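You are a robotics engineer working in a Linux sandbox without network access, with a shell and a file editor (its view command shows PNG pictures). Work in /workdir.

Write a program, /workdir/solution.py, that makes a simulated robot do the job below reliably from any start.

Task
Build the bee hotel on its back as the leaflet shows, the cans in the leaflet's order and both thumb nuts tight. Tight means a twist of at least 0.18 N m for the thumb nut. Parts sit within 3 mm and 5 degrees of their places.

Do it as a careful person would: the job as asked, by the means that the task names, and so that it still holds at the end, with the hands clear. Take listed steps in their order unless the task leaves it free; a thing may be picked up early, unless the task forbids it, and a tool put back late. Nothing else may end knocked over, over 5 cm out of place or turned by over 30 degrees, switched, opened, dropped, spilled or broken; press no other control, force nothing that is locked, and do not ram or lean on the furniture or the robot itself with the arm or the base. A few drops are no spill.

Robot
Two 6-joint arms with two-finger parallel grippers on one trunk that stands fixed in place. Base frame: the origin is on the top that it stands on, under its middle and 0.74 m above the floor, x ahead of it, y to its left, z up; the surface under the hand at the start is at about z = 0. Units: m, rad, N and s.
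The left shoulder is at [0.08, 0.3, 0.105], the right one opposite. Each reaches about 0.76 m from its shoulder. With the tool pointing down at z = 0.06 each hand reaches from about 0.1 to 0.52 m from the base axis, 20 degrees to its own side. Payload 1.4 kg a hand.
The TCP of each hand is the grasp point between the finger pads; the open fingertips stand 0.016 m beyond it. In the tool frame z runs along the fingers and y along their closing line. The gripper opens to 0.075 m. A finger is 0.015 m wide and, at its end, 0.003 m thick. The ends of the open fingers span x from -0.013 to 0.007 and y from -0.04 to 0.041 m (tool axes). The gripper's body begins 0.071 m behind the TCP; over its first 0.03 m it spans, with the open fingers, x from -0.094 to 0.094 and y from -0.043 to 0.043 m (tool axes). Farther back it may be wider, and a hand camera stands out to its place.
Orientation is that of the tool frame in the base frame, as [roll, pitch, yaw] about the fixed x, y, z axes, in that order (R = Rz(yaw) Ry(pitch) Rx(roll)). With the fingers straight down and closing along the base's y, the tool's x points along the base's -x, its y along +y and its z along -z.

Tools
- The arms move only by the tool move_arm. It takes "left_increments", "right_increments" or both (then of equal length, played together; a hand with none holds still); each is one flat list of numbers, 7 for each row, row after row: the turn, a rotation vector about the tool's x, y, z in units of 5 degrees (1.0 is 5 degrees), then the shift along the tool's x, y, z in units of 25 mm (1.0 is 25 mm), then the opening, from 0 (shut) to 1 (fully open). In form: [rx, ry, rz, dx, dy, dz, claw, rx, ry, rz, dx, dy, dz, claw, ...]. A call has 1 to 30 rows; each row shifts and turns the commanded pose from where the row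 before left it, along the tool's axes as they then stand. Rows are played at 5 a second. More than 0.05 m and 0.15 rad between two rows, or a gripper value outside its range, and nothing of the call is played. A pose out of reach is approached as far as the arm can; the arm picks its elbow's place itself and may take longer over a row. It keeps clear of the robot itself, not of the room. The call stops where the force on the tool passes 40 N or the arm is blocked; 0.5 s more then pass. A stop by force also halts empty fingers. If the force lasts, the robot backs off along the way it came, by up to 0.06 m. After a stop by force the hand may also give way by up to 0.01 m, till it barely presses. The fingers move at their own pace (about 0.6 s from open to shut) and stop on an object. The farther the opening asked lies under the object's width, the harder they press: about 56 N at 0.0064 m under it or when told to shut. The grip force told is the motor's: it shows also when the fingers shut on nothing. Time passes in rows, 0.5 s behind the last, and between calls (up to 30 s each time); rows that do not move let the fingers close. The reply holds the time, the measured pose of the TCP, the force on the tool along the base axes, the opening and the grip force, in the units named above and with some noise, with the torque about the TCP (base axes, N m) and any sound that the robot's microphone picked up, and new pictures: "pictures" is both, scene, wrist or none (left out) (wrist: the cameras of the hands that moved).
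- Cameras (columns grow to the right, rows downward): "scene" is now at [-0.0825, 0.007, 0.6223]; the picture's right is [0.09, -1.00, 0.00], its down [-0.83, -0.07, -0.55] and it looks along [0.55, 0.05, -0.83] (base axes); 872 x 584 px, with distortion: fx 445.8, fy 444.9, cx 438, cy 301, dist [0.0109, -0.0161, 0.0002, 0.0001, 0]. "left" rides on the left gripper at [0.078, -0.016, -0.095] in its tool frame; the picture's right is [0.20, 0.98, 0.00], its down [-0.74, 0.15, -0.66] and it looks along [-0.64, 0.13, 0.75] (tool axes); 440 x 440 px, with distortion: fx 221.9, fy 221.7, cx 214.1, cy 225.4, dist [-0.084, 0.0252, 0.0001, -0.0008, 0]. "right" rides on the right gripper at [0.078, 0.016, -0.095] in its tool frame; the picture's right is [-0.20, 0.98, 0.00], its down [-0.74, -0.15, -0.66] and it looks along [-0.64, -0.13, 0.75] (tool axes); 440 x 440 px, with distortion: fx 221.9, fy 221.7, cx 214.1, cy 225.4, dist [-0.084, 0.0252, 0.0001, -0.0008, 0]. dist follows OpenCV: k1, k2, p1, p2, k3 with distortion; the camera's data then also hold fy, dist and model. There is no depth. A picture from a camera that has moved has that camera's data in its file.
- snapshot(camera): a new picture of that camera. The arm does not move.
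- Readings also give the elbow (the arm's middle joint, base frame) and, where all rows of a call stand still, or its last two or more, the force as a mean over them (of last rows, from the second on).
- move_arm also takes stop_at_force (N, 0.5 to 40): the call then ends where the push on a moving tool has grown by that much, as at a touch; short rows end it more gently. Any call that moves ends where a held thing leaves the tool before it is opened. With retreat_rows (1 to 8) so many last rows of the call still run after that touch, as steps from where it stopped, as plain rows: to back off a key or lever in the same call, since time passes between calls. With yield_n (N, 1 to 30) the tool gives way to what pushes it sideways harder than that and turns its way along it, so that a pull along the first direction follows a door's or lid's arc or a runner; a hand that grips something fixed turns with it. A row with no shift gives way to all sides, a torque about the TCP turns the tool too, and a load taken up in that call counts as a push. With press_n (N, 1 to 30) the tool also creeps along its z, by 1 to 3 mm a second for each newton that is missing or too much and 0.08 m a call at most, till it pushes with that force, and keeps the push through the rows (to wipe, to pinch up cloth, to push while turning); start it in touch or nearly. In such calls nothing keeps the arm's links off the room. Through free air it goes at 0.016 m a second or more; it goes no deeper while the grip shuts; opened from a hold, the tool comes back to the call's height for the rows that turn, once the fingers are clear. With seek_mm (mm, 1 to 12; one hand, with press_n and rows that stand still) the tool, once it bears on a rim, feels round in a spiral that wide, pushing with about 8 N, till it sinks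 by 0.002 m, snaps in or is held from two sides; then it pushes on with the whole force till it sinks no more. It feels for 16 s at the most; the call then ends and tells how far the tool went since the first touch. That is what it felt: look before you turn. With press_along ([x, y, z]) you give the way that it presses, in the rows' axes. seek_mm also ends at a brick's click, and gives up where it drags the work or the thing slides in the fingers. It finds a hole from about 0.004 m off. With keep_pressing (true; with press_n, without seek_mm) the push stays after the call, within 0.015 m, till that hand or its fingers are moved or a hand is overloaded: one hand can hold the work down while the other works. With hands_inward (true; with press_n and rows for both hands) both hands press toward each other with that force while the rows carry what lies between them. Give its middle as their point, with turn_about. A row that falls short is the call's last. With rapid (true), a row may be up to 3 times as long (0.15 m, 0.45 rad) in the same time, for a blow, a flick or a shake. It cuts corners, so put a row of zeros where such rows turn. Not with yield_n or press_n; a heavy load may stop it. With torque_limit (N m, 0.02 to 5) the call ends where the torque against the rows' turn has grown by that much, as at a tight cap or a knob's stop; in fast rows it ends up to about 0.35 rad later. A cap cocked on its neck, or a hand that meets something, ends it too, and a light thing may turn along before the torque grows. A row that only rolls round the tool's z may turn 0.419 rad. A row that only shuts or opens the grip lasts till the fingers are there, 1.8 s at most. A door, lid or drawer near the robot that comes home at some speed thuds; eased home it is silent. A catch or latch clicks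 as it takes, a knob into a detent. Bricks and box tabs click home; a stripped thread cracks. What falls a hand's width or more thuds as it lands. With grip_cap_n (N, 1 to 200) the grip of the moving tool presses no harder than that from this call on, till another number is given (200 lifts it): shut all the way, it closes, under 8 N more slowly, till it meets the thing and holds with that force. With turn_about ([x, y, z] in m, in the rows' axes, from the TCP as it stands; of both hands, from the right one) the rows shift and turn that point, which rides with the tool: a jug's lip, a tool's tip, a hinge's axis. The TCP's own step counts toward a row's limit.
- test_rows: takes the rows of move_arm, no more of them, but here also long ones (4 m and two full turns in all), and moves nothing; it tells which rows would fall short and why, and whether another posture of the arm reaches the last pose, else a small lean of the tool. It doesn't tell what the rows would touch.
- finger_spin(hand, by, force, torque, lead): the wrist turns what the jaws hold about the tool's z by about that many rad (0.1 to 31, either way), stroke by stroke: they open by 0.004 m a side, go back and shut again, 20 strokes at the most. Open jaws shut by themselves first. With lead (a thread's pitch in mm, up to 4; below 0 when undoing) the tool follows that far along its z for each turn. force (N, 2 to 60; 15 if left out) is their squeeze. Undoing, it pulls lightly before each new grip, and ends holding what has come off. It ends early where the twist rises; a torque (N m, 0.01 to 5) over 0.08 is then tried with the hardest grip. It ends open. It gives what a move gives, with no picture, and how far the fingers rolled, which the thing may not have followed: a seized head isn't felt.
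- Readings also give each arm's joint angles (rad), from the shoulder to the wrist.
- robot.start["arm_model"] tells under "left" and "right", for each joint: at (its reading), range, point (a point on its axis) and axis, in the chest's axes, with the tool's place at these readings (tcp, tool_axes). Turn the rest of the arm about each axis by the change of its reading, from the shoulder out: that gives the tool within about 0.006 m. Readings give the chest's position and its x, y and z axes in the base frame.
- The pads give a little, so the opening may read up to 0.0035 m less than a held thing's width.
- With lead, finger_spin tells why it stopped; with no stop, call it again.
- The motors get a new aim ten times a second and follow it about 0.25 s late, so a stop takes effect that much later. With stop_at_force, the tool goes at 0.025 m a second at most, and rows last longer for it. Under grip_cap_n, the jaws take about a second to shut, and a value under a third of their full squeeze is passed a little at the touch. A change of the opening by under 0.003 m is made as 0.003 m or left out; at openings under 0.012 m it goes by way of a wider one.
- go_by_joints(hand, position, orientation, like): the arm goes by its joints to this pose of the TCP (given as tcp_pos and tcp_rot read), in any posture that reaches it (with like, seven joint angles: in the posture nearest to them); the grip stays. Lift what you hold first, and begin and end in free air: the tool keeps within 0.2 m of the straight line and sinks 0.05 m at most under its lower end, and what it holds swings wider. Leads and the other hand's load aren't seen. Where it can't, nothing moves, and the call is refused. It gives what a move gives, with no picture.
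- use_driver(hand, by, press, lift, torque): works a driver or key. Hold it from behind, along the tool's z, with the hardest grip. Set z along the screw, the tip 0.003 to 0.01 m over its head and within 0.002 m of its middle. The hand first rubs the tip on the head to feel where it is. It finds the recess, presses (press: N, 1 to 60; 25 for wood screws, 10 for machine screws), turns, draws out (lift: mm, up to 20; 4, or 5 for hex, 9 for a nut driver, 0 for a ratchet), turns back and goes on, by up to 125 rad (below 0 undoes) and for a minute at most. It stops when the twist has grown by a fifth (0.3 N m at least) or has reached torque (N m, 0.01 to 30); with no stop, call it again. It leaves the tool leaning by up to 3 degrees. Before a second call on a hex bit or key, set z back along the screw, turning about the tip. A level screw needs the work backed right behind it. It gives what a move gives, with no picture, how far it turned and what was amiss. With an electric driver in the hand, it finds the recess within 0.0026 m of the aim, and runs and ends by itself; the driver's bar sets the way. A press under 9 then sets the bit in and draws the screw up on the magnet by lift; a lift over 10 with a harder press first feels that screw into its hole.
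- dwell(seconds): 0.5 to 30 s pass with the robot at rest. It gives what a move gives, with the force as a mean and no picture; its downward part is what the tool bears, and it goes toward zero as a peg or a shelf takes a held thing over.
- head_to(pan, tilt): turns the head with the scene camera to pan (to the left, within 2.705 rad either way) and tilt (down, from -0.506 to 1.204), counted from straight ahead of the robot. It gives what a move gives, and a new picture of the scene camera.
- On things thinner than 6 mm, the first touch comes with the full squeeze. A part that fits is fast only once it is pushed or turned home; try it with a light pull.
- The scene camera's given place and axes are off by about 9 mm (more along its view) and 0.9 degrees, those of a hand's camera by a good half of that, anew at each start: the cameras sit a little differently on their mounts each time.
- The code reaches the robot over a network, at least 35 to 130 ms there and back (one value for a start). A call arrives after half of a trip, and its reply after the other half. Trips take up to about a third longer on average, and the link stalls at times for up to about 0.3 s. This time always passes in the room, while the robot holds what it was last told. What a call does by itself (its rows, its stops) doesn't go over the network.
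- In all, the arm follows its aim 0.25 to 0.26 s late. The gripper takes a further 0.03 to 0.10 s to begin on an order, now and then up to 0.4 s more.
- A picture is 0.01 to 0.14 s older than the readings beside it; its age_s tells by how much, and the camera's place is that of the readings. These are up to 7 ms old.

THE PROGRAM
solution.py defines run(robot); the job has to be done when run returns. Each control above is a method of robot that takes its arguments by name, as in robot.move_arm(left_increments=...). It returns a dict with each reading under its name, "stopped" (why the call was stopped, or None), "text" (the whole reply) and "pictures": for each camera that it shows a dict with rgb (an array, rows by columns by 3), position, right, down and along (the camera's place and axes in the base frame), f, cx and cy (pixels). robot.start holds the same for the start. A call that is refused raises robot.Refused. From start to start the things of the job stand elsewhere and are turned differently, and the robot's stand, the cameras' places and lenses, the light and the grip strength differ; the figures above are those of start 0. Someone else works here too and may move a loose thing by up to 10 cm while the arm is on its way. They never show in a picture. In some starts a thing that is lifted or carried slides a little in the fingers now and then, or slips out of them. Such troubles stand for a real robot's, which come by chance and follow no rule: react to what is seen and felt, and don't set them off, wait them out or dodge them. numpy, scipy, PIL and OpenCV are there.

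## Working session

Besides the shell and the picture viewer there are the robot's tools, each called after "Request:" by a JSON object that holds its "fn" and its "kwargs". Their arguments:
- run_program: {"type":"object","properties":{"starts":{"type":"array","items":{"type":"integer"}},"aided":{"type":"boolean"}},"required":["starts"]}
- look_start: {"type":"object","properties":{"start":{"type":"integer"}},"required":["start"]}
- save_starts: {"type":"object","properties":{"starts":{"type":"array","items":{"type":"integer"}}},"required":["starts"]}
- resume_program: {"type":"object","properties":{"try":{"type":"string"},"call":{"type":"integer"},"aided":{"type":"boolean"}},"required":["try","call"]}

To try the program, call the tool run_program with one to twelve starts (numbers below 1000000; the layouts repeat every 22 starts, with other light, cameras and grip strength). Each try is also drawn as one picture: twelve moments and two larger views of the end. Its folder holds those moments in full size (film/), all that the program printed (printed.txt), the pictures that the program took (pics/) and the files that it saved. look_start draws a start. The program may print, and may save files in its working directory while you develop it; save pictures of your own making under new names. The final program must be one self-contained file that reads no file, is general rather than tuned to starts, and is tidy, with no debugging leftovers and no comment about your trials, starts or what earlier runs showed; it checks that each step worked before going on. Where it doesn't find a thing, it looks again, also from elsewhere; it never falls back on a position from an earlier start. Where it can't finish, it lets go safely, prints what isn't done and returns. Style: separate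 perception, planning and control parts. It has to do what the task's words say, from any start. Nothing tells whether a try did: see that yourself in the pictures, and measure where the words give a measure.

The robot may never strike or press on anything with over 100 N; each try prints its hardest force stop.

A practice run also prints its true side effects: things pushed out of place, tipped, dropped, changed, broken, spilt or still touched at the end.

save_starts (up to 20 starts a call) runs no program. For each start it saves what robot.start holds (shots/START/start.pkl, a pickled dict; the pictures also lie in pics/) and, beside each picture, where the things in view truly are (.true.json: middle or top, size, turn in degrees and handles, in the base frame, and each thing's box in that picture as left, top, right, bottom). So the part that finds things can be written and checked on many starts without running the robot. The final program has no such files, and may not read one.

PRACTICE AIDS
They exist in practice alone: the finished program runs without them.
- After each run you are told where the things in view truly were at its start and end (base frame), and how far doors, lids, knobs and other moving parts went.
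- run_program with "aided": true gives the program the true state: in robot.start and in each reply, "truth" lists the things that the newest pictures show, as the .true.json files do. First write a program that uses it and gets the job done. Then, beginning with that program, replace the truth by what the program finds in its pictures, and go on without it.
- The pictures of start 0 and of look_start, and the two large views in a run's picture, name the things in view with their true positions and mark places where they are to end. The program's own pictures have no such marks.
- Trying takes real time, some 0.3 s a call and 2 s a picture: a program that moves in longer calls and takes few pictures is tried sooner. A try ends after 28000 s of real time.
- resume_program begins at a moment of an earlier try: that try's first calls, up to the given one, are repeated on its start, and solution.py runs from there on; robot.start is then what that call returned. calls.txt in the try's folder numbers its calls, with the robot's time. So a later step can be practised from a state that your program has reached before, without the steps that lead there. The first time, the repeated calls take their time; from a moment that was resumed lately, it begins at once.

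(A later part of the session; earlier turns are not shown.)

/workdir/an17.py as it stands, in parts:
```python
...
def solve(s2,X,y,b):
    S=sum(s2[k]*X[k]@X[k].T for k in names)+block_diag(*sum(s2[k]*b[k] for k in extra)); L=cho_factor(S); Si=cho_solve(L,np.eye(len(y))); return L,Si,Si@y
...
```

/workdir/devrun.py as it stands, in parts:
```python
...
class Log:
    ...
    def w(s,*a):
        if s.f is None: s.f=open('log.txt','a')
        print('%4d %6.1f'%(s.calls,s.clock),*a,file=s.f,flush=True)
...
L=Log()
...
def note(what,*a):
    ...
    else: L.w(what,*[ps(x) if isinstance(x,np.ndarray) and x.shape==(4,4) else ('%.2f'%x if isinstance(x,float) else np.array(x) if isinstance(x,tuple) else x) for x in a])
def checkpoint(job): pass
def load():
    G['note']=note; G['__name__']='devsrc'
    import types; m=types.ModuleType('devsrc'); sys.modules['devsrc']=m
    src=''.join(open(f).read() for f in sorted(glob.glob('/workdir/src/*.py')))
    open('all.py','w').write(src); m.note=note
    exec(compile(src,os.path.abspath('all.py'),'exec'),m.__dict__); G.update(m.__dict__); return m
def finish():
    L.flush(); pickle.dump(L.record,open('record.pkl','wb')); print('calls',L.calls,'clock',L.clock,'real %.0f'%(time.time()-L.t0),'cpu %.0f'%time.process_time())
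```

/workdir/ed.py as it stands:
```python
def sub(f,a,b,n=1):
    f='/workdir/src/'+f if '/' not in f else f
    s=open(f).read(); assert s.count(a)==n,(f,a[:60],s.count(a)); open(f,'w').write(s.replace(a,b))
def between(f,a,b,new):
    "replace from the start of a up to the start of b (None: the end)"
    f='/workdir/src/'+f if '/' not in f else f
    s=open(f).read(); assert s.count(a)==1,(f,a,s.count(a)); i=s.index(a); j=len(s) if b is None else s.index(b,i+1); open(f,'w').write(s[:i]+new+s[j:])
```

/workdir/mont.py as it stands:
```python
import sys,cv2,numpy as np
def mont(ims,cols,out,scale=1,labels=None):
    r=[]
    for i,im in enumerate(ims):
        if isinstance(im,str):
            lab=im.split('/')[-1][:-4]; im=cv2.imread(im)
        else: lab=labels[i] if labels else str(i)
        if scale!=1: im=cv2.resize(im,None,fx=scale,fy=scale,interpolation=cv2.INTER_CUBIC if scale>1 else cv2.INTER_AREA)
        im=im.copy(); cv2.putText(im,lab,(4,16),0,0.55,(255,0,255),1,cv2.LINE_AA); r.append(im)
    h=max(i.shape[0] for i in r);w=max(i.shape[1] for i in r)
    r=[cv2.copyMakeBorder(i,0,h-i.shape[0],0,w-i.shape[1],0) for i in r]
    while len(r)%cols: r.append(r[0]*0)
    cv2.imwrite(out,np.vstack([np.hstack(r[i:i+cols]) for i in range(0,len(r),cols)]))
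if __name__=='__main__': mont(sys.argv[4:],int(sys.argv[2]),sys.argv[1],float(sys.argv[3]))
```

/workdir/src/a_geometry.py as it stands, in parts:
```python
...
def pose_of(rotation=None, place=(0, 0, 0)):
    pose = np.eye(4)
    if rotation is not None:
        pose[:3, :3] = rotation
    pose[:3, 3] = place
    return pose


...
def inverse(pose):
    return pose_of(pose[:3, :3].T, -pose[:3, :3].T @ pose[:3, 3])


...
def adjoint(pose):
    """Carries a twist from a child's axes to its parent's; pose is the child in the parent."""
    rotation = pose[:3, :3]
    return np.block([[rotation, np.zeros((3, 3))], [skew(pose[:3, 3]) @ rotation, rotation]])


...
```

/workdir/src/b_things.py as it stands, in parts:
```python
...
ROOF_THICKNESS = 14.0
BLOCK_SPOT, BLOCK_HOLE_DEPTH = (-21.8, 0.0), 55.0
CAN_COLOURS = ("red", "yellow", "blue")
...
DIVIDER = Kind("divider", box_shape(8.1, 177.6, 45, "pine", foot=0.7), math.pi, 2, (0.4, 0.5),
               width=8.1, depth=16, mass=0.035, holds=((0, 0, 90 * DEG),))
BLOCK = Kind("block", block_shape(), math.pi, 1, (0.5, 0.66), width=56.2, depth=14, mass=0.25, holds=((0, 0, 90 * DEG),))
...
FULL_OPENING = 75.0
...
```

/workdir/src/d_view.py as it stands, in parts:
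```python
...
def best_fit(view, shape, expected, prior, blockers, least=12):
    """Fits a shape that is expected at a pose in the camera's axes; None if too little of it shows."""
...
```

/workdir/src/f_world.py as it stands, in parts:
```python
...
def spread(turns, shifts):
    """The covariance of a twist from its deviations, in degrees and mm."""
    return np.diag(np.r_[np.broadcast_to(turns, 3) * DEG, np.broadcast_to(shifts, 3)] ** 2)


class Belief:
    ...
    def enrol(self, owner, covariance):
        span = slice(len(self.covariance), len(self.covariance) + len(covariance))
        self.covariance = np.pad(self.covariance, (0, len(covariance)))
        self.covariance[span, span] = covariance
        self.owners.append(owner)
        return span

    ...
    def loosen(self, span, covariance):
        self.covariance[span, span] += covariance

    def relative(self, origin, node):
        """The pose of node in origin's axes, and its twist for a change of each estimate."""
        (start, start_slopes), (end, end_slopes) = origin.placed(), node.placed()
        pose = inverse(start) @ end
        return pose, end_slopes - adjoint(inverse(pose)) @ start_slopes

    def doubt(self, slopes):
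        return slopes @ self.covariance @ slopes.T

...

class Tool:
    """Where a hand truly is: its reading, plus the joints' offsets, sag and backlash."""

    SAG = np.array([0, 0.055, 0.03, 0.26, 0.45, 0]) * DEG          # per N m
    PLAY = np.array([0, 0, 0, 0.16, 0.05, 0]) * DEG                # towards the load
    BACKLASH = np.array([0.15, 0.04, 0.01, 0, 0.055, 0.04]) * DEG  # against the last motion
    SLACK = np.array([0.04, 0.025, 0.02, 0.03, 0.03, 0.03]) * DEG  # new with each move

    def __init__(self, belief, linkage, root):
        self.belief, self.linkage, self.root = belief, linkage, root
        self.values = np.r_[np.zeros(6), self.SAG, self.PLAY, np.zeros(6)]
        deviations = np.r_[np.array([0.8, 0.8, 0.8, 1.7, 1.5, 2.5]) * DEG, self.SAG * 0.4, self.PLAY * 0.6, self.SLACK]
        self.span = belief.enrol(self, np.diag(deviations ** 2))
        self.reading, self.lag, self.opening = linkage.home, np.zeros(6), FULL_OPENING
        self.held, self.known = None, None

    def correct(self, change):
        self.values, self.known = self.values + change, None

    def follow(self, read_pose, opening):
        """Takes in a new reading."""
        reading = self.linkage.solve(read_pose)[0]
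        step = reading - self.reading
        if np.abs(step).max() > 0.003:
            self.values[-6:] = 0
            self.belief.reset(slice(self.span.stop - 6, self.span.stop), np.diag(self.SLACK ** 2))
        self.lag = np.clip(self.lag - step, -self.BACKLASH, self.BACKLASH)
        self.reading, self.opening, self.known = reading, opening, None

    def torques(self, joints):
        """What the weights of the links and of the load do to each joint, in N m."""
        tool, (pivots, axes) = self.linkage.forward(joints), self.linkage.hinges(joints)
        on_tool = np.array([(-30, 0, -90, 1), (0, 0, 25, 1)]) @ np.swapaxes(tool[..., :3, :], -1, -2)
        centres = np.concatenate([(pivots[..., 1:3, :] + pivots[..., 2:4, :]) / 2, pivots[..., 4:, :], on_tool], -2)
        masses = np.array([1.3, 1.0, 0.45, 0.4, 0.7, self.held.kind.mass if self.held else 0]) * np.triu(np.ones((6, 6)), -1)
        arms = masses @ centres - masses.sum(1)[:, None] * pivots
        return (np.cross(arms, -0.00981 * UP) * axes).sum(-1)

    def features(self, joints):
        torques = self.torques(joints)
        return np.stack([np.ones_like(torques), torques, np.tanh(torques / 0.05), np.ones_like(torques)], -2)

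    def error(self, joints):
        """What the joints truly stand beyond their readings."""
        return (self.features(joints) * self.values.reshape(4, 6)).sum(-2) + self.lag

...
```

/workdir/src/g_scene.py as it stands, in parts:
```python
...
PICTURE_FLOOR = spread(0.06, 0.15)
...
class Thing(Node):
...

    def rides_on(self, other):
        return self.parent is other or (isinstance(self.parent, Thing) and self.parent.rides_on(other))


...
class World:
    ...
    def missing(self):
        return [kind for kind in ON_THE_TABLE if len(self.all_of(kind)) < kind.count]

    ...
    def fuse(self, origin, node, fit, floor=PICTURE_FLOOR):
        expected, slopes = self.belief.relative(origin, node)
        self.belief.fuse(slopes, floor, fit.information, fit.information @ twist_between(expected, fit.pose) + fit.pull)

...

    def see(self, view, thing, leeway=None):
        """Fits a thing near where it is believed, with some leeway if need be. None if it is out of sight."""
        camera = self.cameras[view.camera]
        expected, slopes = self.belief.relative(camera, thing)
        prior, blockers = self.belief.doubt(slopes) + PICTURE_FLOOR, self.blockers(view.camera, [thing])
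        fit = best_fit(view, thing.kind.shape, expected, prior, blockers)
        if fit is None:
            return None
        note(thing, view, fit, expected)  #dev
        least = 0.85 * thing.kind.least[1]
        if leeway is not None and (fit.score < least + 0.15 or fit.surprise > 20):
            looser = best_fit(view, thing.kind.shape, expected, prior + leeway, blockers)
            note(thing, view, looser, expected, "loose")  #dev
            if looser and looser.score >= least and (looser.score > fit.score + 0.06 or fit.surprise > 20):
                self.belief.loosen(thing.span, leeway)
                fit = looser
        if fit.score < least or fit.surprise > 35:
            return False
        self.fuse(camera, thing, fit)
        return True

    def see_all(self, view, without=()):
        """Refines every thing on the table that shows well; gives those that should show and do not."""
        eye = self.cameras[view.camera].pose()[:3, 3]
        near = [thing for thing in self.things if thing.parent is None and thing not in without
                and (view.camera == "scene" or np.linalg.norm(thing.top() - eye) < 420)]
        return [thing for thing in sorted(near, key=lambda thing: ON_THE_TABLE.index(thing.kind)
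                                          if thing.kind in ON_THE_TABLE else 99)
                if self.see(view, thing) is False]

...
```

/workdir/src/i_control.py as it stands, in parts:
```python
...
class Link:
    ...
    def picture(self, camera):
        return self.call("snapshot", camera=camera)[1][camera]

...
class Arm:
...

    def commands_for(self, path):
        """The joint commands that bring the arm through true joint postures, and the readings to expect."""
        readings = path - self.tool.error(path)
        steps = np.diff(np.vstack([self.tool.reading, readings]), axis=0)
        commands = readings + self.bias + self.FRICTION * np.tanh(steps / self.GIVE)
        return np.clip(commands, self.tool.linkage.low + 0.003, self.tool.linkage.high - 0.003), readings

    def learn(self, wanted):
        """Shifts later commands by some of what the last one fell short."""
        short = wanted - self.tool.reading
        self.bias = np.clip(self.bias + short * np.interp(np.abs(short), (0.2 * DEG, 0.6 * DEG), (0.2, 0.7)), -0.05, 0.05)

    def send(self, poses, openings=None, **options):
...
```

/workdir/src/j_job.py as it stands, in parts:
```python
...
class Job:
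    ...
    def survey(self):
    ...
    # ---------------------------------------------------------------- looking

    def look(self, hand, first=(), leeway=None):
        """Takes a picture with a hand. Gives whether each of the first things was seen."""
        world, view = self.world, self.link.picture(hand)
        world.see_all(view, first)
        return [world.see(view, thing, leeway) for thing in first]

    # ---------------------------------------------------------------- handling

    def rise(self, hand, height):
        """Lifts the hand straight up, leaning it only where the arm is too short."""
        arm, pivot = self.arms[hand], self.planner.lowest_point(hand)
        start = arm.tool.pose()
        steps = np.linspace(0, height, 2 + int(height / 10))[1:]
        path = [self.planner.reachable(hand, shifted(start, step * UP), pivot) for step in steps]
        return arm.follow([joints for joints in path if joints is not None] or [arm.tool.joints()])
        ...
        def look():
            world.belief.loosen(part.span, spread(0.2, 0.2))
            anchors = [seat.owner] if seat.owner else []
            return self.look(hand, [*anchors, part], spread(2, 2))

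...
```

```bash
cd /workdir; cat > tmp/e1.py <<'EOF'
from ed import *
sub('b_things.py','(-21.8, 0.0), 55.0','(-21.8, 0.0), 40.0')
sub('b_things.py','width=8.1, depth=16','width=8.1, depth=12')
between('f_world.py','class Tool:','    def torques(self','''class Tool:
    """Where a hand truly is: its reading, plus the joints' offsets, sag and backlash."""

    SAG = np.array([0, 0.055, 0.03, 0.26, 0.45, 0]) * DEG               # per N m
    PLAY = np.array([0, 0, 0, 0.16, 0.05, 0]) * DEG                     # towards the load
    BACKLASH = np.array([0.15, 0.055, 0.03, 0.05, 0.12, 0.04]) * DEG    # against the last motion
    DRIFT = np.array([0.06, 0.08, 0.08, 0.12, 0.1, 0.1]) * DEG          # changes slowly with the posture
    SLACK = np.array([0.04, 0.03, 0.03, 0.045, 0.045, 0.04]) * DEG      # new with each move

    def __init__(self, belief, linkage, root):
        self.belief, self.linkage, self.root = belief, linkage, root
        self.values = np.r_[np.zeros(6), self.SAG, self.PLAY, np.zeros(12)]
        offsets = np.array([0.8, 0.8, 0.8, 1.7, 1.5, 2.5]) * DEG
        self.span = belief.enrol(self, np.diag(np.r_[offsets, self.SAG * 0.4, self.PLAY * 0.6, self.DRIFT, self.SLACK] ** 2))
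        self.reading, self.lag, self.opening = linkage.home, np.zeros(6), FULL_OPENING
        self.held, self.known = None, None

    def correct(self, change):
        self.values, self.known = self.values + change, None

    def follow(self, read_pose, opening):
        """Takes in a new reading."""
        reading = self.linkage.solve(read_pose)[0]
        step = reading - self.reading
        kept = np.repeat(np.exp(-np.abs(step).max() / np.array([0.6, 0.004])), 6)
        self.values[-12:] *= kept
        self.belief.fade(slice(self.span.stop - 12, self.span.stop), kept, np.r_[self.DRIFT, self.SLACK])
        self.lag = np.clip(self.lag - step, -self.BACKLASH, self.BACKLASH)
        self.reading, self.opening, self.known = reading, opening, None

''')
sub('f_world.py','''        return np.stack([np.ones_like(torques), torques, np.tanh(torques / 0.05), np.ones_like(torques)], -2)
''','''        ones = np.ones_like(torques)
        return np.stack([ones, torques, np.tanh(torques / 0.05), ones, ones], -2)
''')
sub('f_world.py','self.values.reshape(4, 6)','self.values.reshape(5, 6)')
sub('f_world.py','''    def relative(self, origin, node):''','''    def fade(self, span, kept, deviations):
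        """Keeps only a share of what is known about some estimates."""
        self.covariance[span] *= kept[:, None]
        self.covariance[:, span] *= kept
        self.loosen(span, np.diag((1 - kept ** 2) * deviations ** 2))

    def relative(self, origin, node):''')
between('i_control.py','    def commands_for(self','    def learn(self','''    def commands_for(self, path):
        """The joint commands that bring the arm through true joint postures, and the readings to expect."""
        tool, readings = self.tool, path - self.tool.error(path)
        steps, lag = np.diff(np.vstack([tool.reading, readings]), axis=0), tool.lag
        for reading, step in zip(readings, steps):
            lag = np.clip(lag - 2 * step, -tool.BACKLASH, tool.BACKLASH)
            reading += tool.lag - lag
        steps = np.diff(np.vstack([tool.reading, readings]), axis=0)
        commands = readings + self.bias + self.FRICTION * np.tanh(steps / self.GIVE)
        return np.clip(commands, tool.linkage.low + 0.003, tool.linkage.high - 0.003), readings

''')
sub('g_scene.py','''    def rides_on(self, other):''','''    def leeway(self):
        """The covariance of a small, unnoticed move: in the fingers, in its seat or over the table."""
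        if isinstance(self.parent, Tool):
            pinch = adjoint(inverse(self.local) @ pose_of(None, 10 * UP))
            return pinch @ spread((0.3, 3, 0.3), (2, 0.3, 2)) @ pinch.T
        if self.parent:
            return spread((1.5, 1.5, 0.7 if self.kind.period else 0.01), (1, 1, 2.5))
        return spread((0.01, 0.01, 2 if self.kind.period else 0.01), (4, 4, 0.01))

    def rides_on(self, other):''')
between('g_scene.py','    def see(self, view, thing','    def see_all(self','''    def see(self, view, thing, leeways=(1,)):
        """Fits a thing near where it is believed, with more and more leeway if need be. None if it is out of sight."""
        camera, shape = self.cameras[view.camera], thing.kind.shape
        expected, slopes = self.belief.relative(camera, thing)
        prior, blockers = self.belief.doubt(slopes) + PICTURE_FLOOR, self.blockers(view.camera, [thing])
        fit, granted = best_fit(view, shape, expected, prior, blockers), 0
        if fit is None:
            return None
        note(thing, view, fit, expected)  #dev
        least = 0.85 * thing.kind.least[1]
        for leeway in leeways:
            if fit.count >= 30 and (fit.score < least + 0.15 or fit.surprise > 20):
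                looser = best_fit(view, shape, expected, prior + leeway ** 2 * thing.leeway(), blockers, 30)
                note(thing, view, looser, expected, "loose", leeway)  #dev
                if looser and looser.score >= least + 0.05 and looser.score > fit.score + (0.08 if fit.surprise < 25 else -0.01):
                    fit, granted = looser, leeway
        if fit.score < least or fit.surprise > 40:
            return False if fit.count >= 30 else None
        self.belief.loosen(thing.span, granted ** 2 * thing.leeway())
        self.fuse(camera, thing, fit)
        return True

''')
between('j_job.py','    def look(self, hand','    # ---------------------------------------------------------------- handling','''    def look(self, hand, first=(), leeways=(1,)):
        """Takes a picture with a hand. Gives whether each of the first things was seen."""
        world, view = self.world, self.link.picture(hand)
        world.see_all(view, first)
        return [world.see(view, thing, leeways) for thing in first]

''')
EOF
python3 tmp/e1.py 2>&1 || PYTHONPATH=. python3 tmp/e1.py
python3 - <<'EOF'
s=open('/workdir/devrun.py').read()
s=s.replace("def checkpoint(job): pass\n",'''def kinds(m): return {k.name:k for k in [*m.ON_THE_TABLE,m.DIVIDER,m.CANE]}
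def save(obj,name,robot=None):
    m=sys.modules['devsrc']
    class P(pickle.Pickler):
        def persistent_id(s,o):
            if isinstance(o,m.Kind): return o.name
            if robot is not None and o is robot: return 'robot'
            if isinstance(o,m.View): return 'view'
    P(open(name,'wb')).dump(obj)
def restore(name,robot=None):
    m=sys.modules['devsrc']; K=kinds(m)
    class U(pickle.Unpickler):
        def persistent_load(s,i): return robot if i=='robot' else K.get(i)
    return U(open(name,'rb')).load()
def checkpoint(job):
    os.makedirs('cp',exist_ok=True); save(job,'cp/%d.pkl'%L.calls,job.link.robot); L.w('checkpoint')
def resume(robot,run,call):
    job=restore('/workdir/runs/%s/cp/%d.pkl'%(run,call),robot); L.world=job.world; L.calls=call; return job
''')
open('/workdir/devrun.py','w').write(s)
EOF
cat > solution.py <<'EOF'
import sys; sys.path.insert(0,'/workdir')
import devrun, traceback, pickle
from devrun import note,L,ps,np
def run(robot):
    m=devrun.load()
    try:
        job=m.Job(robot); job.survey(); devrun.checkpoint(job)
        print(job.colours,[k.name for k in job.world.missing()])
    except Exception: traceback.print_exc()
    devrun.finish()
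EOF
```

```text
(no output)
```

Request:
{"fn": "run_program", "kwargs": {"starts": [0,1,2,3,4,5,6,7,8,9,10]}}

```text
start 0: the program ran to its end; ended at 69 s after 24 calls; force stops 0; side effects: none; picture: runs/013_start0/film.png
truly, at the start (base frame, m): bee hotel frame middle [0.332, 0.076, 0.039], turned -87.0 degrees; divider board middle [0.389, 0.34, 0.031], turned -90.0 degrees; divider board middle [0.441, 0.341, 0.031], turned -90.0 degrees; cane block middle [0.31, 0.295, 0.031], turned -90.0 degrees; bamboo cane middle [0.191, -0.091, 0.042], turned -89.0 degrees; bamboo cane middle [0.233, -0.09, 0.042], turned -89.0 degrees; bamboo cane middle [0.192, -0.135, 0.042], turned -89.0 degrees; bamboo cane middle [0.234, -0.134, 0.042], turned -89.0 degrees; bamboo cane middle [0.193, -0.179, 0.042], turned -89.0 degrees; bamboo cane middle [0.235, -0.178, 0.042], turned -89.0 degrees; bamboo cane middle [0.194, -0.223, 0.042], turned -89.0 degrees; bamboo cane middle [0.236, -0.222, 0.042], turned -89.0 degrees; nesting can middle [0.069, 0.152, 0.036], turned -130.0 degrees; nesting can middle [0.213, 0.244, 0.036], turned -119.0 degrees; nesting can middle [0.14, 0.389, 0.036], turned -132.0 degrees; drilled log middle [0.19, -0.369, 0.027], turned -117.0 degrees
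truly, at the end (base frame, m): bee hotel frame middle [0.332, 0.076, 0.039], turned -87.0 degrees; divider board middle [0.389, 0.34, 0.031], turned -90.0 degrees; divider board middle [0.441, 0.341, 0.031], turned -90.0 degrees; cane block middle [0.31, 0.295, 0.031], turned -90.0 degrees; bamboo cane middle [0.191, -0.091, 0.042], turned -89.0 degrees; bamboo cane middle [0.233, -0.09, 0.042], turned -89.0 degrees; bamboo cane middle [0.192, -0.135, 0.042], turned -89.0 degrees; bamboo cane middle [0.234, -0.134, 0.042], turned -89.0 degrees; bamboo cane middle [0.193, -0.179, 0.042], turned -89.0 degrees; bamboo cane middle [0.235, -0.178, 0.042], turned -89.0 degrees; bamboo cane middle [0.194, -0.223, 0.042], turned -89.0 degrees; bamboo cane middle [0.236, -0.222, 0.042], turned -89.0 degrees; nesting can middle [0.069, 0.152, 0.036], turned -130.0 degrees; nesting can middle [0.213, 0.244, 0.036], turned -119.0 degrees; nesting can middle [0.14, 0.389, 0.036], turned -132.0 degrees; drilled log middle [0.19, -0.369, 0.027], turned -117.0 degrees
['blue', 'yellow', 'red'] []
calls 24 clock 68.8 real 78 cpu 14

start 1: the program ran to its end; ended at 66 s after 24 calls; force stops 0; side effects: none; picture: runs/013_start1/film.png
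truly, at the start (base frame, m): bee hotel frame middle [0.384, 0.003, 0.039], turned -90.0 degrees; divider board middle [0.439, 0.261, 0.031], turned -77.0 degrees; divider board middle [0.49, 0.272, 0.031], turned -77.0 degrees; cane block middle [0.337, 0.219, 0.031], turned 111.0 degrees; bamboo cane middle [0.303, -0.155, 0.042], turned -96.0 degrees; bamboo cane middle [0.345, -0.159, 0.042], turned -96.0 degrees; bamboo cane middle [0.299, -0.199, 0.042], turned -96.0 degrees; bamboo cane middle [0.34, -0.203, 0.042], turned -96.0 degrees; bamboo cane middle [0.294, -0.242, 0.042], turned -96.0 degrees; bamboo cane middle [0.336, -0.247, 0.042], turned -96.0 degrees; bamboo cane middle [0.29, -0.286, 0.042], turned -96.0 degrees; bamboo cane middle [0.332, -0.29, 0.042], turned -96.0 degrees; nesting can middle [0.167, 0.122, 0.036], turned -86.0 degrees; nesting can middle [0.27, 0.385, 0.036], turned 106.0 degrees; nesting can middle [0.076, 0.139, 0.036], turned -121.0 degrees; drilled log middle [0.307, -0.418, 0.027], turned -72.0 degrees
truly, at the end (base frame, m): bee hotel frame middle [0.384, 0.003, 0.039], turned -90.0 degrees; divider board middle [0.439, 0.261, 0.031], turned -77.0 degrees; divider board middle [0.49, 0.272, 0.031], turned -77.0 degrees; cane block middle [0.337, 0.219, 0.031], turned 111.0 degrees; bamboo cane middle [0.303, -0.155, 0.042], turned -96.0 degrees; bamboo cane middle [0.345, -0.159, 0.042], turned -96.0 degrees; bamboo cane middle [0.299, -0.199, 0.042], turned -96.0 degrees; bamboo cane middle [0.34, -0.203, 0.042], turned -96.0 degrees; bamboo cane middle [0.294, -0.242, 0.042], turned -96.0 degrees; bamboo cane middle [0.336, -0.247, 0.042], turned -96.0 degrees; bamboo cane middle [0.29, -0.286, 0.042], turned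 -96.0 degrees; bamboo cane middle [0.332, -0.29, 0.042], turned -96.0 degrees; nesting can middle [0.167, 0.122, 0.036], turned -86.0 degrees; nesting can middle [0.27, 0.385, 0.036], turned 106.0 degrees; nesting can middle [0.076, 0.139, 0.036], turned -121.0 degrees; drilled log middle [0.307, -0.418, 0.027], turned -72.0 degrees
['blue', 'yellow', 'red'] []
calls 24 clock 65.8 real 76 cpu 13

start 2: the program ran to its end; ended at 69 s after 24 calls; force stops 0; side effects: none; picture: runs/013_start2/film.png
truly, at the start (base frame, m): bee hotel frame middle [0.366, 0.11, 0.039], turned -94.0 degrees; divider board middle [0.436, 0.325, 0.031], turned -91.0 degrees; divider board middle [0.488, 0.324, 0.031], turned -91.0 degrees; cane block middle [0.368, 0.334, 0.031], turned -91.0 degrees; bamboo cane middle [0.323, -0.045, 0.042], turned -108.0 degrees; bamboo cane middle [0.363, -0.058, 0.042], turned -108.0 degrees; bamboo cane middle [0.31, -0.087, 0.042], turned -108.0 degrees; bamboo cane middle [0.35, -0.099, 0.042], turned -108.0 degrees; bamboo cane middle [0.296, -0.129, 0.042], turned -108.0 degrees; bamboo cane middle [0.336, -0.141, 0.042], turned -108.0 degrees; bamboo cane middle [0.283, -0.171, 0.042], turned -108.0 degrees; bamboo cane middle [0.323, -0.183, 0.042], turned -108.0 degrees; nesting can middle [0.241, 0.351, 0.036], turned -135.0 degrees; nesting can middle [0.372, 0.497, 0.036], turned 53.0 degrees; nesting can middle [0.214, 0.524, 0.036], turned 158.0 degrees; drilled log middle [0.389, -0.308, 0.027], turned 128.0 degrees
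truly, at the end (base frame, m): bee hotel frame middle [0.366, 0.11, 0.039], turned -94.0 degrees; divider board middle [0.436, 0.325, 0.031], turned -91.0 degrees; divider board middle [0.488, 0.324, 0.031], turned -91.0 degrees; cane block middle [0.368, 0.334, 0.031], turned -91.0 degrees; bamboo cane middle [0.323, -0.045, 0.042], turned -108.0 degrees; bamboo cane middle [0.363, -0.058, 0.042], turned -108.0 degrees; bamboo cane middle [0.31, -0.087, 0.042], turned -108.0 degrees; bamboo cane middle [0.35, -0.099, 0.042], turned -108.0 degrees; bamboo cane middle [0.296, -0.129, 0.042], turned -108.0 degrees; bamboo cane middle [0.336, -0.141, 0.042], turned -108.0 degrees; bamboo cane middle [0.283, -0.171, 0.042], turned -108.0 degrees; bamboo cane middle [0.323, -0.183, 0.042], turned -108.0 degrees; nesting can middle [0.241, 0.351, 0.036], turned -135.0 degrees; nesting can middle [0.372, 0.497, 0.036], turned 53.0 degrees; nesting can middle [0.214, 0.524, 0.036], turned 158.0 degrees; drilled log middle [0.389, -0.308, 0.027], turned 128.0 degrees
['blue', 'yellow', 'red'] []
calls 24 clock 69.0 real 80 cpu 14

start 3: the program ran to its end; ended at 68 s after 24 calls; force stops 0; side effects: none; picture: runs/013_start3/film.png
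truly, at the start (base frame, m): bee hotel frame middle [0.375, 0.11, 0.039], turned -90.0 degrees; divider board middle [0.426, 0.362, 0.031], turned -95.0 degrees; divider board middle [0.478, 0.358, 0.031], turned -95.0 degrees; cane block middle [0.317, 0.327, 0.031], turned -110.0 degrees; bamboo cane middle [0.284, -0.035, 0.042], turned -87.0 degrees; bamboo cane middle [0.326, -0.033, 0.042], turned -87.0 degrees; bamboo cane middle [0.286, -0.079, 0.042], turned -87.0 degrees; bamboo cane middle [0.328, -0.077, 0.042], turned -87.0 degrees; bamboo cane middle [0.288, -0.123, 0.042], turned -87.0 degrees; bamboo cane middle [0.33, -0.121, 0.042], turned -87.0 degrees; bamboo cane middle [0.29, -0.167, 0.042], turned -87.0 degrees; bamboo cane middle [0.332, -0.165, 0.042], turned -87.0 degrees; nesting can middle [0.144, 0.164, 0.036], turned 65.0 degrees; nesting can middle [0.176, 0.486, 0.036], turned -36.0 degrees; drilled log middle [0.205, -0.197, 0.027], turned -29.0 degrees; drilled cork middle [0.227, -0.036, 0.023], turned -86.0 degrees
truly, at the end (base frame, m): bee hotel frame middle [0.375, 0.11, 0.039], turned -90.0 degrees; divider board middle [0.426, 0.362, 0.031], turned -95.0 degrees; divider board middle [0.478, 0.358, 0.031], turned -95.0 degrees; cane block middle [0.317, 0.327, 0.031], turned -110.0 degrees; bamboo cane middle [0.284, -0.035, 0.042], turned -87.0 degrees; bamboo cane middle [0.326, -0.033, 0.042], turned -87.0 degrees; bamboo cane middle [0.286, -0.079, 0.042], turned -87.0 degrees; bamboo cane middle [0.328, -0.077, 0.042], turned -87.0 degrees; bamboo cane middle [0.288, -0.123, 0.042], turned -87.0 degrees; bamboo cane middle [0.33, -0.121, 0.042], turned -87.0 degrees; bamboo cane middle [0.29, -0.167, 0.042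], turned -87.0 degrees; bamboo cane middle [0.332, -0.165, 0.042], turned -87.0 degrees; nesting can middle [0.144, 0.164, 0.036], turned 65.0 degrees; nesting can middle [0.176, 0.486, 0.036], turned -36.0 degrees; nesting can middle [0.173, 0.379, 0.036], turned -88.0 degrees; drilled log middle [0.205, -0.197, 0.027], turned -29.0 degrees
['blue', 'yellow', 'red'] []
calls 24 clock 67.5 real 79 cpu 14

start 4: the program ran to its end; ended at 70 s after 24 calls; force stops 0; side effects: none; picture: runs/013_start4/film.png
truly, at the start (base frame, m): bee hotel frame middle [0.382, 0.124, 0.039], turned -89.0 degrees; divider board middle [0.425, 0.386, 0.031], turned -90.0 degrees; divider board middle [0.477, 0.386, 0.031], turned -90.0 degrees; cane block middle [0.351, 0.374, 0.031], turned -86.0 degrees; bamboo cane middle [0.322, -0.041, 0.042], turned -102.0 degrees; bamboo cane middle [0.363, -0.049, 0.042], turned -102.0 degrees; bamboo cane middle [0.313, -0.084, 0.042], turned -102.0 degrees; bamboo cane middle [0.354, -0.092, 0.042], turned -102.0 degrees; bamboo cane middle [0.304, -0.127, 0.042], turned -102.0 degrees; bamboo cane middle [0.345, -0.136, 0.042], turned -102.0 degrees; bamboo cane middle [0.295, -0.17, 0.042], turned -102.0 degrees; bamboo cane middle [0.336, -0.179, 0.042], turned -102.0 degrees; nesting can middle [0.111, 0.145, 0.036], turned -134.0 degrees; nesting can middle [0.185, 0.242, 0.036], turned -129.0 degrees; drilled log middle [0.281, -0.36, 0.027], turned 10.0 degrees; drilled cork middle [0.116, -0.173, 0.023], turned 106.0 degrees
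truly, at the end (base frame, m): bee hotel frame middle [0.382, 0.124, 0.039], turned -89.0 degrees; divider board middle [0.425, 0.386, 0.031], turned -90.0 degrees; divider board middle [0.477, 0.386, 0.031], turned -90.0 degrees; cane block middle [0.351, 0.374, 0.031], turned -86.0 degrees; bamboo cane middle [0.322, -0.041, 0.042], turned -102.0 degrees; bamboo cane middle [0.363, -0.049, 0.042], turned -102.0 degrees; bamboo cane middle [0.313, -0.084, 0.042], turned -102.0 degrees; bamboo cane middle [0.354, -0.092, 0.042], turned -102.0 degrees; bamboo cane middle [0.304, -0.127, 0.042], turned -102.0 degrees; bamboo cane middle [0.345, -0.136, 0.042], turned -102.0 degrees; bamboo cane middle [0.295, -0.17, 0.042], turned -102.0 degrees; bamboo cane middle [0.336, -0.179, 0.042], turned -102.0 degrees; nesting can middle [0.111, 0.145, 0.036], turned -134.0 degrees; nesting can middle [0.185, 0.242, 0.036], turned -129.0 degrees; nesting can middle [0.169, 0.397, 0.036], turned -172.0 degrees; drilled log middle [0.281, -0.36, 0.027], turned 10.0 degrees
['blue', 'yellow', 'red'] ['stand']
calls 24 clock 70.0 real 81 cpu 15

start 5: the program ran to its end; ended at 70 s after 24 calls; force stops 0; side effects: none; picture: runs/013_start5/film.png
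truly, at the start (base frame, m): bee hotel frame middle [0.374, 0.122, 0.039], turned -90.0 degrees; divider board middle [0.418, 0.4, 0.031], turned -91.0 degrees; divider board middle [0.47, 0.399, 0.031], turned -91.0 degrees; cane block middle [0.35, 0.359, 0.031], turned -88.0 degrees; bamboo cane middle [0.265, -0.047, 0.042], turned -80.0 degrees; bamboo cane middle [0.306, -0.04, 0.042], turned -80.0 degrees; bamboo cane middle [0.273, -0.09, 0.042], turned -80.0 degrees; bamboo cane middle [0.314, -0.083, 0.042], turned -80.0 degrees; bamboo cane middle [0.28, -0.134, 0.042], turned -80.0 degrees; bamboo cane middle [0.322, -0.126, 0.042], turned -80.0 degrees; bamboo cane middle [0.288, -0.177, 0.042], turned -80.0 degrees; bamboo cane middle [0.329, -0.17, 0.042], turned -80.0 degrees; nesting can middle [0.163, 0.083, 0.036], turned 88.0 degrees; nesting can middle [0.19, 0.476, 0.036], turned -58.0 degrees; nesting can middle [0.216, 0.293, 0.036], turned 125.0 degrees; drilled log middle [0.279, -0.301, 0.027], turned -87.0 degrees
truly, at the end (base frame, m): bee hotel frame middle [0.374, 0.122, 0.039], turned -90.0 degrees; divider board middle [0.418, 0.4, 0.031], turned -91.0 degrees; divider board middle [0.47, 0.399, 0.031], turned -91.0 degrees; cane block middle [0.35, 0.359, 0.031], turned -88.0 degrees; bamboo cane middle [0.265, -0.047, 0.042], turned -80.0 degrees; bamboo cane middle [0.306, -0.04, 0.042], turned -80.0 degrees; bamboo cane middle [0.273, -0.09, 0.042], turned -80.0 degrees; bamboo cane middle [0.314, -0.083, 0.042], turned -80.0 degrees; bamboo cane middle [0.28, -0.134, 0.042], turned -80.0 degrees; bamboo cane middle [0.322, -0.126, 0.042], turned -80.0 degrees; bamboo cane middle [0.288, -0.177, 0.042], turned -80.0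 degrees; bamboo cane middle [0.329, -0.17, 0.042], turned -80.0 degrees; nesting can middle [0.163, 0.083, 0.036], turned 88.0 degrees; nesting can middle [0.19, 0.476, 0.036], turned -58.0 degrees; nesting can middle [0.216, 0.293, 0.036], turned 125.0 degrees; drilled log middle [0.279, -0.301, 0.027], turned -87.0 degrees
['blue', 'yellow', 'red'] ['stand']
calls 24 clock 70.2 real 84 cpu 15

start 6: the program ran to its end; ended at 68 s after 24 calls; force stops 0; side effects: none; picture: runs/013_start6/film.png
truly, at the start (base frame, m): bee hotel frame middle [0.298, 0.262, 0.039], turned -90.0 degrees; divider board middle [0.427, 0.468, 0.031], turned -93.0 degrees; divider board middle [0.479, 0.466, 0.031], turned -93.0 degrees; cane block middle [0.326, 0.489, 0.031], turned -95.0 degrees; bamboo cane middle [0.312, 0.027, 0.042], turned -88.0 degrees; bamboo cane middle [0.354, 0.029, 0.042], turned -88.0 degrees; bamboo cane middle [0.314, -0.017, 0.042], turned -88.0 degrees; bamboo cane middle [0.356, -0.015, 0.042], turned -88.0 degrees; bamboo cane middle [0.316, -0.061, 0.042], turned -88.0 degrees; bamboo cane middle [0.358, -0.059, 0.042], turned -88.0 degrees; bamboo cane middle [0.318, -0.105, 0.042], turned -88.0 degrees; bamboo cane middle [0.36, -0.103, 0.042], turned -88.0 degrees; nesting can middle [0.099, 0.096, 0.036], turned -177.0 degrees; nesting can middle [0.195, 0.607, 0.036], turned -20.0 degrees; nesting can middle [0.183, 0.423, 0.036], turned -116.0 degrees; drilled log middle [0.231, -0.06, 0.027], turned -122.0 degrees
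truly, at the end (base frame, m): bee hotel frame middle [0.298, 0.262, 0.039], turned -90.0 degrees; divider board middle [0.427, 0.468, 0.031], turned -93.0 degrees; divider board middle [0.479, 0.466, 0.031], turned -93.0 degrees; cane block middle [0.326, 0.489, 0.031], turned -95.0 degrees; bamboo cane middle [0.312, 0.027, 0.042], turned -88.0 degrees; bamboo cane middle [0.354, 0.029, 0.042], turned -88.0 degrees; bamboo cane middle [0.314, -0.017, 0.042], turned -88.0 degrees; bamboo cane middle [0.356, -0.015, 0.042], turned -88.0 degrees; bamboo cane middle [0.316, -0.061, 0.042], turned -88.0 degrees; bamboo cane middle [0.358, -0.059, 0.042], turned -88.0 degrees; bamboo cane middle [0.318, -0.105, 0.042], turned -88.0 degrees; bamboo cane middle [0.36, -0.103, 0.042], turned -88.0 degrees; nesting can middle [0.099, 0.096, 0.036], turned -177.0 degrees; nesting can middle [0.195, 0.607, 0.036], turned -20.0 degrees; nesting can middle [0.183, 0.423, 0.036], turned -116.0 degrees; drilled log middle [0.231, -0.06, 0.027], turned -122.0 degrees
['blue', 'yellow', 'red'] []
calls 24 clock 67.9 real 82 cpu 14

start 7: the program ran to its end; ended at 67 s after 24 calls; force stops 0; side effects: none; picture: runs/013_start7/film.png
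truly, at the start (base frame, m): bee hotel frame middle [0.375, 0.21, 0.039], turned -90.0 degrees; divider board middle [0.382, 0.453, 0.031], turned -112.0 degrees; divider board middle [0.43, 0.433, 0.031], turned -112.0 degrees; cane block middle [0.256, 0.551, 0.031], turned 86.0 degrees; bamboo cane middle [0.297, 0.028, 0.042], turned -93.0 degrees; bamboo cane middle [0.339, 0.026, 0.042], turned -93.0 degrees; bamboo cane middle [0.295, -0.016, 0.042], turned -93.0 degrees; bamboo cane middle [0.337, -0.018, 0.042], turned -93.0 degrees; bamboo cane middle [0.293, -0.06, 0.042], turned -93.0 degrees; bamboo cane middle [0.335, -0.062, 0.042], turned -93.0 degrees; bamboo cane middle [0.29, -0.104, 0.042], turned -93.0 degrees; bamboo cane middle [0.332, -0.106, 0.042], turned -93.0 degrees; nesting can middle [0.169, 0.225, 0.036], turned 9.0 degrees; nesting can middle [0.4, 0.606, 0.036], turned -158.0 degrees; drilled log middle [0.131, 0.086, 0.027], turned 55.0 degrees; drilled cork middle [0.33, 0.081, 0.023], turned -76.0 degrees
truly, at the end (base frame, m): bee hotel frame middle [0.375, 0.21, 0.039], turned -90.0 degrees; divider board middle [0.382, 0.453, 0.031], turned -112.0 degrees; divider board middle [0.43, 0.433, 0.031], turned -112.0 degrees; cane block middle [0.256, 0.551, 0.031], turned 86.0 degrees; bamboo cane middle [0.297, 0.028, 0.042], turned -93.0 degrees; bamboo cane middle [0.339, 0.026, 0.042], turned -93.0 degrees; bamboo cane middle [0.295, -0.016, 0.042], turned -93.0 degrees; bamboo cane middle [0.337, -0.018, 0.042], turned -93.0 degrees; bamboo cane middle [0.293, -0.06, 0.042], turned -93.0 degrees; bamboo cane middle [0.335, -0.062, 0.042], turned -93.0 degrees; bamboo cane middle [0.29, -0.104, 0.042], turned -93.0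 degrees; bamboo cane middle [0.332, -0.106, 0.042], turned -93.0 degrees; nesting can middle [0.169, 0.225, 0.036], turned 9.0 degrees; nesting can middle [0.4, 0.606, 0.036], turned -158.0 degrees; nesting can middle [0.148, 0.358, 0.036], turned -99.0 degrees; drilled log middle [0.131, 0.086, 0.027], turned 55.0 degrees
['blue', 'yellow', 'red'] ['block', 'red can']
calls 24 clock 66.7 real 81 cpu 16

start 8: the program ran to its end; ended at 68 s after 24 calls; force stops 0; side effects: none; picture: runs/013_start8/film.png
truly, at the start (base frame, m): bee hotel frame middle [0.357, 0.326, 0.039], turned 86.0 degrees; divider board middle [0.425, 0.588, 0.031], turned -92.0 degrees; divider board middle [0.477, 0.586, 0.031], turned -92.0 degrees; cane block middle [0.331, 0.542, 0.031], turned 111.0 degrees; bamboo cane middle [0.255, 0.146, 0.042], turned -90.0 degrees; bamboo cane middle [0.297, 0.146, 0.042], turned -90.0 degrees; bamboo cane middle [0.255, 0.102, 0.042], turned -90.0 degrees; bamboo cane middle [0.297, 0.102, 0.042], turned -90.0 degrees; bamboo cane middle [0.255, 0.058, 0.042], turned -90.0 degrees; bamboo cane middle [0.297, 0.058, 0.042], turned -90.0 degrees; bamboo cane middle [0.255, 0.014, 0.042], turned -90.0 degrees; bamboo cane middle [0.297, 0.014, 0.042], turned -90.0 degrees; nesting can middle [0.336, 0.728, 0.036], turned 27.0 degrees; nesting can middle [0.124, 0.702, 0.036], turned -18.0 degrees; nesting can middle [0.078, 0.49, 0.036], turned 113.0 degrees; drilled log middle [0.371, 0.106, 0.027], turned -106.0 degrees
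truly, at the end (base frame, m): bee hotel frame middle [0.357, 0.326, 0.039], turned 86.0 degrees; divider board middle [0.425, 0.588, 0.031], turned -92.0 degrees; divider board middle [0.477, 0.586, 0.031], turned -92.0 degrees; cane block middle [0.331, 0.542, 0.031], turned 111.0 degrees; bamboo cane middle [0.255, 0.146, 0.042], turned -90.0 degrees; bamboo cane middle [0.297, 0.146, 0.042], turned -90.0 degrees; bamboo cane middle [0.255, 0.102, 0.042], turned -90.0 degrees; bamboo cane middle [0.297, 0.102, 0.042], turned -90.0 degrees; bamboo cane middle [0.255, 0.058, 0.042], turned -90.0 degrees; bamboo cane middle [0.297, 0.058, 0.042], turned -90.0 degrees; bamboo cane middle [0.255, 0.014, 0.042], turned -90.0 degrees; bamboo cane middle [0.297, 0.014, 0.042], turned -90.0 degrees; nesting can middle [0.124, 0.702, 0.036], turned -18.0 degrees; nesting can middle [0.078, 0.49, 0.036], turned 113.0 degrees; drilled log middle [0.371, 0.106, 0.027], turned -106.0 degrees; drilled cork middle [0.144, 0.143, 0.023], turned 169.0 degrees
['blue', 'yellow', 'red'] []
calls 24 clock 67.7 real 84 cpu 17

start 9: the program ran to its end; ended at 69 s after 24 calls; force stops 0; side effects: none; picture: runs/013_start9/film.png
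truly, at the start (base frame, m): bee hotel frame middle [0.369, 0.15, 0.039], turned -78.0 degrees; divider board middle [0.444, 0.395, 0.031], turned -90.0 degrees; divider board middle [0.496, 0.395, 0.031], turned -90.0 degrees; cane block middle [0.36, 0.375, 0.031], turned -99.0 degrees; bamboo cane middle [0.234, -0.017, 0.042], turned -94.0 degrees; bamboo cane middle [0.276, -0.02, 0.042], turned -94.0 degrees; bamboo cane middle [0.231, -0.061, 0.042], turned -94.0 degrees; bamboo cane middle [0.273, -0.064, 0.042], turned -94.0 degrees; bamboo cane middle [0.228, -0.105, 0.042], turned -94.0 degrees; bamboo cane middle [0.27, -0.108, 0.042], turned -94.0 degrees; bamboo cane middle [0.225, -0.149, 0.042], turned -94.0 degrees; bamboo cane middle [0.267, -0.152, 0.042], turned -94.0 degrees; nesting can middle [0.236, 0.321, 0.036], turned -88.0 degrees; nesting can middle [0.215, 0.508, 0.036], turned -122.0 degrees; drilled log middle [0.379, -0.086, 0.027], turned 48.0 degrees; drilled cork middle [0.363, -0.149, 0.023], turned 37.0 degrees
truly, at the end (base frame, m): bee hotel frame middle [0.369, 0.15, 0.039], turned -78.0 degrees; divider board middle [0.444, 0.395, 0.031], turned -90.0 degrees; divider board middle [0.496, 0.395, 0.031], turned -90.0 degrees; cane block middle [0.36, 0.375, 0.031], turned -99.0 degrees; bamboo cane middle [0.234, -0.017, 0.042], turned -94.0 degrees; bamboo cane middle [0.276, -0.02, 0.042], turned -94.0 degrees; bamboo cane middle [0.231, -0.061, 0.042], turned -94.0 degrees; bamboo cane middle [0.273, -0.064, 0.042], turned -94.0 degrees; bamboo cane middle [0.228, -0.105, 0.042], turned -94.0 degrees; bamboo cane middle [0.27, -0.108, 0.042], turned -94.0 degrees; bamboo cane middle [0.225, -0.149, 0.042], turned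 -94.0 degrees; bamboo cane middle [0.267, -0.152, 0.042], turned -94.0 degrees; nesting can middle [0.236, 0.321, 0.036], turned -88.0 degrees; nesting can middle [0.215, 0.508, 0.036], turned -122.0 degrees; nesting can middle [0.309, 0.533, 0.036], turned -92.0 degrees; drilled log middle [0.379, -0.086, 0.027], turned 48.0 degrees
['blue', 'yellow', 'red'] []
calls 24 clock 69.0 real 84 cpu 17

start 10: the program ran to its end; ended at 72 s after 26 calls; force stops 0; side effects: none; picture: runs/013_start10/film.png
truly, at the start (base frame, m): bee hotel frame middle [0.327, 0.001, 0.039], turned -89.0 degrees; divider board middle [0.446, 0.243, 0.031], turned -90.0 degrees; divider board middle [0.498, 0.243, 0.031], turned -90.0 degrees; cane block middle [0.361, 0.282, 0.031], turned -77.0 degrees; bamboo cane middle [0.259, -0.157, 0.042], turned -95.0 degrees; bamboo cane middle [0.301, -0.161, 0.042], turned -95.0 degrees; bamboo cane middle [0.255, -0.201, 0.042], turned -95.0 degrees; bamboo cane middle [0.297, -0.205, 0.042], turned -95.0 degrees; bamboo cane middle [0.251, -0.245, 0.042], turned -95.0 degrees; bamboo cane middle [0.293, -0.249, 0.042], turned -95.0 degrees; bamboo cane middle [0.247, -0.289, 0.042], turned -95.0 degrees; bamboo cane middle [0.289, -0.293, 0.042], turned -95.0 degrees; nesting can middle [0.255, 0.172, 0.036], turned -76.0 degrees; nesting can middle [0.174, 0.29, 0.036], turned -78.0 degrees; nesting can middle [0.112, 0.14, 0.036], turned 147.0 degrees; drilled cork middle [0.283, -0.359, 0.023], turned -6.0 degrees
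truly, at the end (base frame, m): bee hotel frame middle [0.327, 0.001, 0.039], turned -89.0 degrees; divider board middle [0.446, 0.243, 0.031], turned -90.0 degrees; divider board middle [0.498, 0.243, 0.031], turned -90.0 degrees; cane block middle [0.361, 0.282, 0.031], turned -77.0 degrees; bamboo cane middle [0.259, -0.157, 0.042], turned -95.0 degrees; bamboo cane middle [0.301, -0.161, 0.042], turned -95.0 degrees; bamboo cane middle [0.255, -0.201, 0.042], turned -95.0 degrees; bamboo cane middle [0.297, -0.205, 0.042], turned -95.0 degrees; bamboo cane middle [0.251, -0.245, 0.042], turned -95.0 degrees; bamboo cane middle [0.293, -0.249, 0.042], turned -95.0 degrees; bamboo cane middle [0.247, -0.289, 0.042], turned -95.0 degrees; bamboo cane middle [0.289, -0.293, 0.042], turned -95.0 degrees; nesting can middle [0.255, 0.172, 0.036], turned -76.0 degrees; nesting can middle [0.174, 0.29, 0.036], turned -78.0 degrees; nesting can middle [0.112, 0.14, 0.036], turned 147.0 degrees; drilled log middle [0.149, -0.377, 0.027], turned -175.0 degrees
['blue', 'yellow', 'red'] []
calls 26 clock 71.5 real 78 cpu 13
```

```bash
cd /workdir; for s in 4 5 7; do echo == $s; grep "sightings.*\(stand\|block\|red can\)\|adopt" runs/013_start$s/log.txt | cut -c1-130 | tail -22 | grep -v "adopt \(cork\|thumb\|log\|roof\|rack\|leaf\)"; done; ls runs/013_start4/ov;  python3 mont.py tmp/a.png 2 0.55 runs/013_start4/ov/004_scene.jpg runs/013_start7/ov/004_scene.jpg runs/013_start4/ov/008_scene.jpg runs/013_start7/ov/008_scene.jpg
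```

```text
== 4
   0    0.0    sightings scene red can 0.45/0.21@386,374
   0    0.0   adopt yellow can (175.0 254.1 0.0 y0.0 l0.0) merit 0.48
   0    0.0   adopt blue can (101.8 156.3 0.0 y-0.0 l0.0) merit 0.46
   4   16.6    sightings scene stand 0.44/0.34@415,379
   4   16.6    sightings scene red can 0.47/0.86@160,402
   6   19.8    sightings scene stand 0.35/0.36@412,393 0.34/0.19@403,394
   6   19.8    sightings scene red can 0.44/0.25@412,331 0.45/0.21@395,385 0.49/0.16@376,349
   8   22.2    sightings scene stand 0.42/0.32@419,375 0.38/0.29@403,368
   8   22.2    sightings scene red can 0.56/0.88@164,400 0.45/0.29@413,331 0.47/0.18@391,373
   8   22.2   adopt red can (164.2 400.5 0.0 y0.0 l0.0) merit 0.02
  10   29.6    sightings left stand 0.36/0.45@419,402
  12   32.7    sightings left stand 0.34/0.30@585,214 0.34/0.25@579,252 0.34/0.22@602,214
  14   37.7    sightings left stand 0.35/0.36@355,286
  18   53.0    sightings right stand 0.37/0.37@606,-9 0.40/0.29@590,62 0.37/0.26@567,69
  20   56.1    sightings right stand 0.33/0.35@530,273
  22   61.0    sightings right stand 0.37/0.35@564,263 0.35/0.27@521,217 0.35/0.20@532,264
== 5
   0    0.0    sightings scene block 0.78/0.84@346,358 0.69/0.31@359,354 0.71/0.31@362,362
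   0    0.0   adopt block (347.0 358.2 0.0 y-179.3 l0.0) merit 0.45
   0    0.0    sightings scene stand 0.34/0.33@251,395 0.34/0.25@402,338
   0    0.0    sightings scene red can 0.89/0.74@212,294 0.56/0.75@212,294 0.53/0.75@212,294
   0    0.0   adopt red can (212.7 294.8 0.0 y0.0 l0.0) merit 0.53
   0    0.0   adopt yellow can (189.2 479.7 0.0 y-0.0 l0.0) merit 0.18
   0    0.0   adopt blue can (157.0 85.6 0.0 y0.0 l0.0) merit 0.54
   4   17.1    sightings scene stand 0.36/0.48@436,388 0.35/0.37@404,399 0.37/0.37@415,411
   6   19.9    sightings scene stand 0.33/0.31@140,376 0.34/0.08@137,395
   8   22.2    sightings scene stand 0.35/0.30@418,411 0.33/0.25@409,370 0.37/0.24@413,421
  12   32.6    sightings left stand 0.38/0.26@587,211 0.35/0.17@593,216 0.37/0.17@601,247
  14   37.8    sightings left stand 0.38/0.31@281,287 0.37/0.17@319,241
  18   53.2    sightings right stand 0.37/0.35@421,361 0.36/0.27@435,306 0.37/0.27@572,40
  20   56.4    sightings right stand 0.35/0.27@399,286 0.35/0.20@415,393
  22   61.4    sightings right stand 0.36/0.34@621,220 0.35/0.26@630,208 0.35/0.25@410,312
== 7
   0    0.0    sightings scene block 0.68/0.10@163,851 0.70/0.09@166,827 0.70/0.08@138,816
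   0    0.0    sightings scene stand 0.37/0.40@309,533 0.37/0.31@243,509 0.35/0.30@274,528
   0    0.0   adopt blue can (165.3 225.4 0.0 y-0.0 l0.0) merit 0.48
   4   16.4    sightings scene block 0.73/0.21@373,388 0.76/0.10@33,832 0.73/0.09@-19,841
   4   16.4    sightings scene stand 0.38/0.59@401,443 0.34/0.27@232,527 0.36/0.16@167,831
   4   16.4   adopt stand (402.0 444.0 0.0 y158.7 l0.0) merit 0.16
   4   16.4    sightings scene red can 0.47/0.79@143,358
   4   16.4   adopt yellow can (394.7 608.6 0.0 y0.0 l0.0) merit 0.57
   6   20.0    sightings scene block 0.59/0.19@258,397 0.57/0.17@266,412 0.57/0.14@362,346
   6   20.0    sightings scene red can 0.55/0.79@144,358 0.44/0.79@144,359 0.45/0.34@344,336
   8   22.8    sightings scene block 0.64/0.21@354,372 0.59/0.20@284,373 0.68/0.19@243,466
   8   22.8    sightings scene red can 0.53/0.83@144,359 0.43/0.32@345,339
  12   32.5    sightings left red can 0.52/0.15@359,358
  22   57.7    sightings right block 0.58/0.27@378,366
000_left.jpg
000_right.jpg
000_scene.jpg
004_scene.jpg
006_scene.jpg
008_scene.jpg
010_left.jpg
012_left.jpg
014_left.jpg
018_right.jpg
020_right.jpg
022_right.jpg
```

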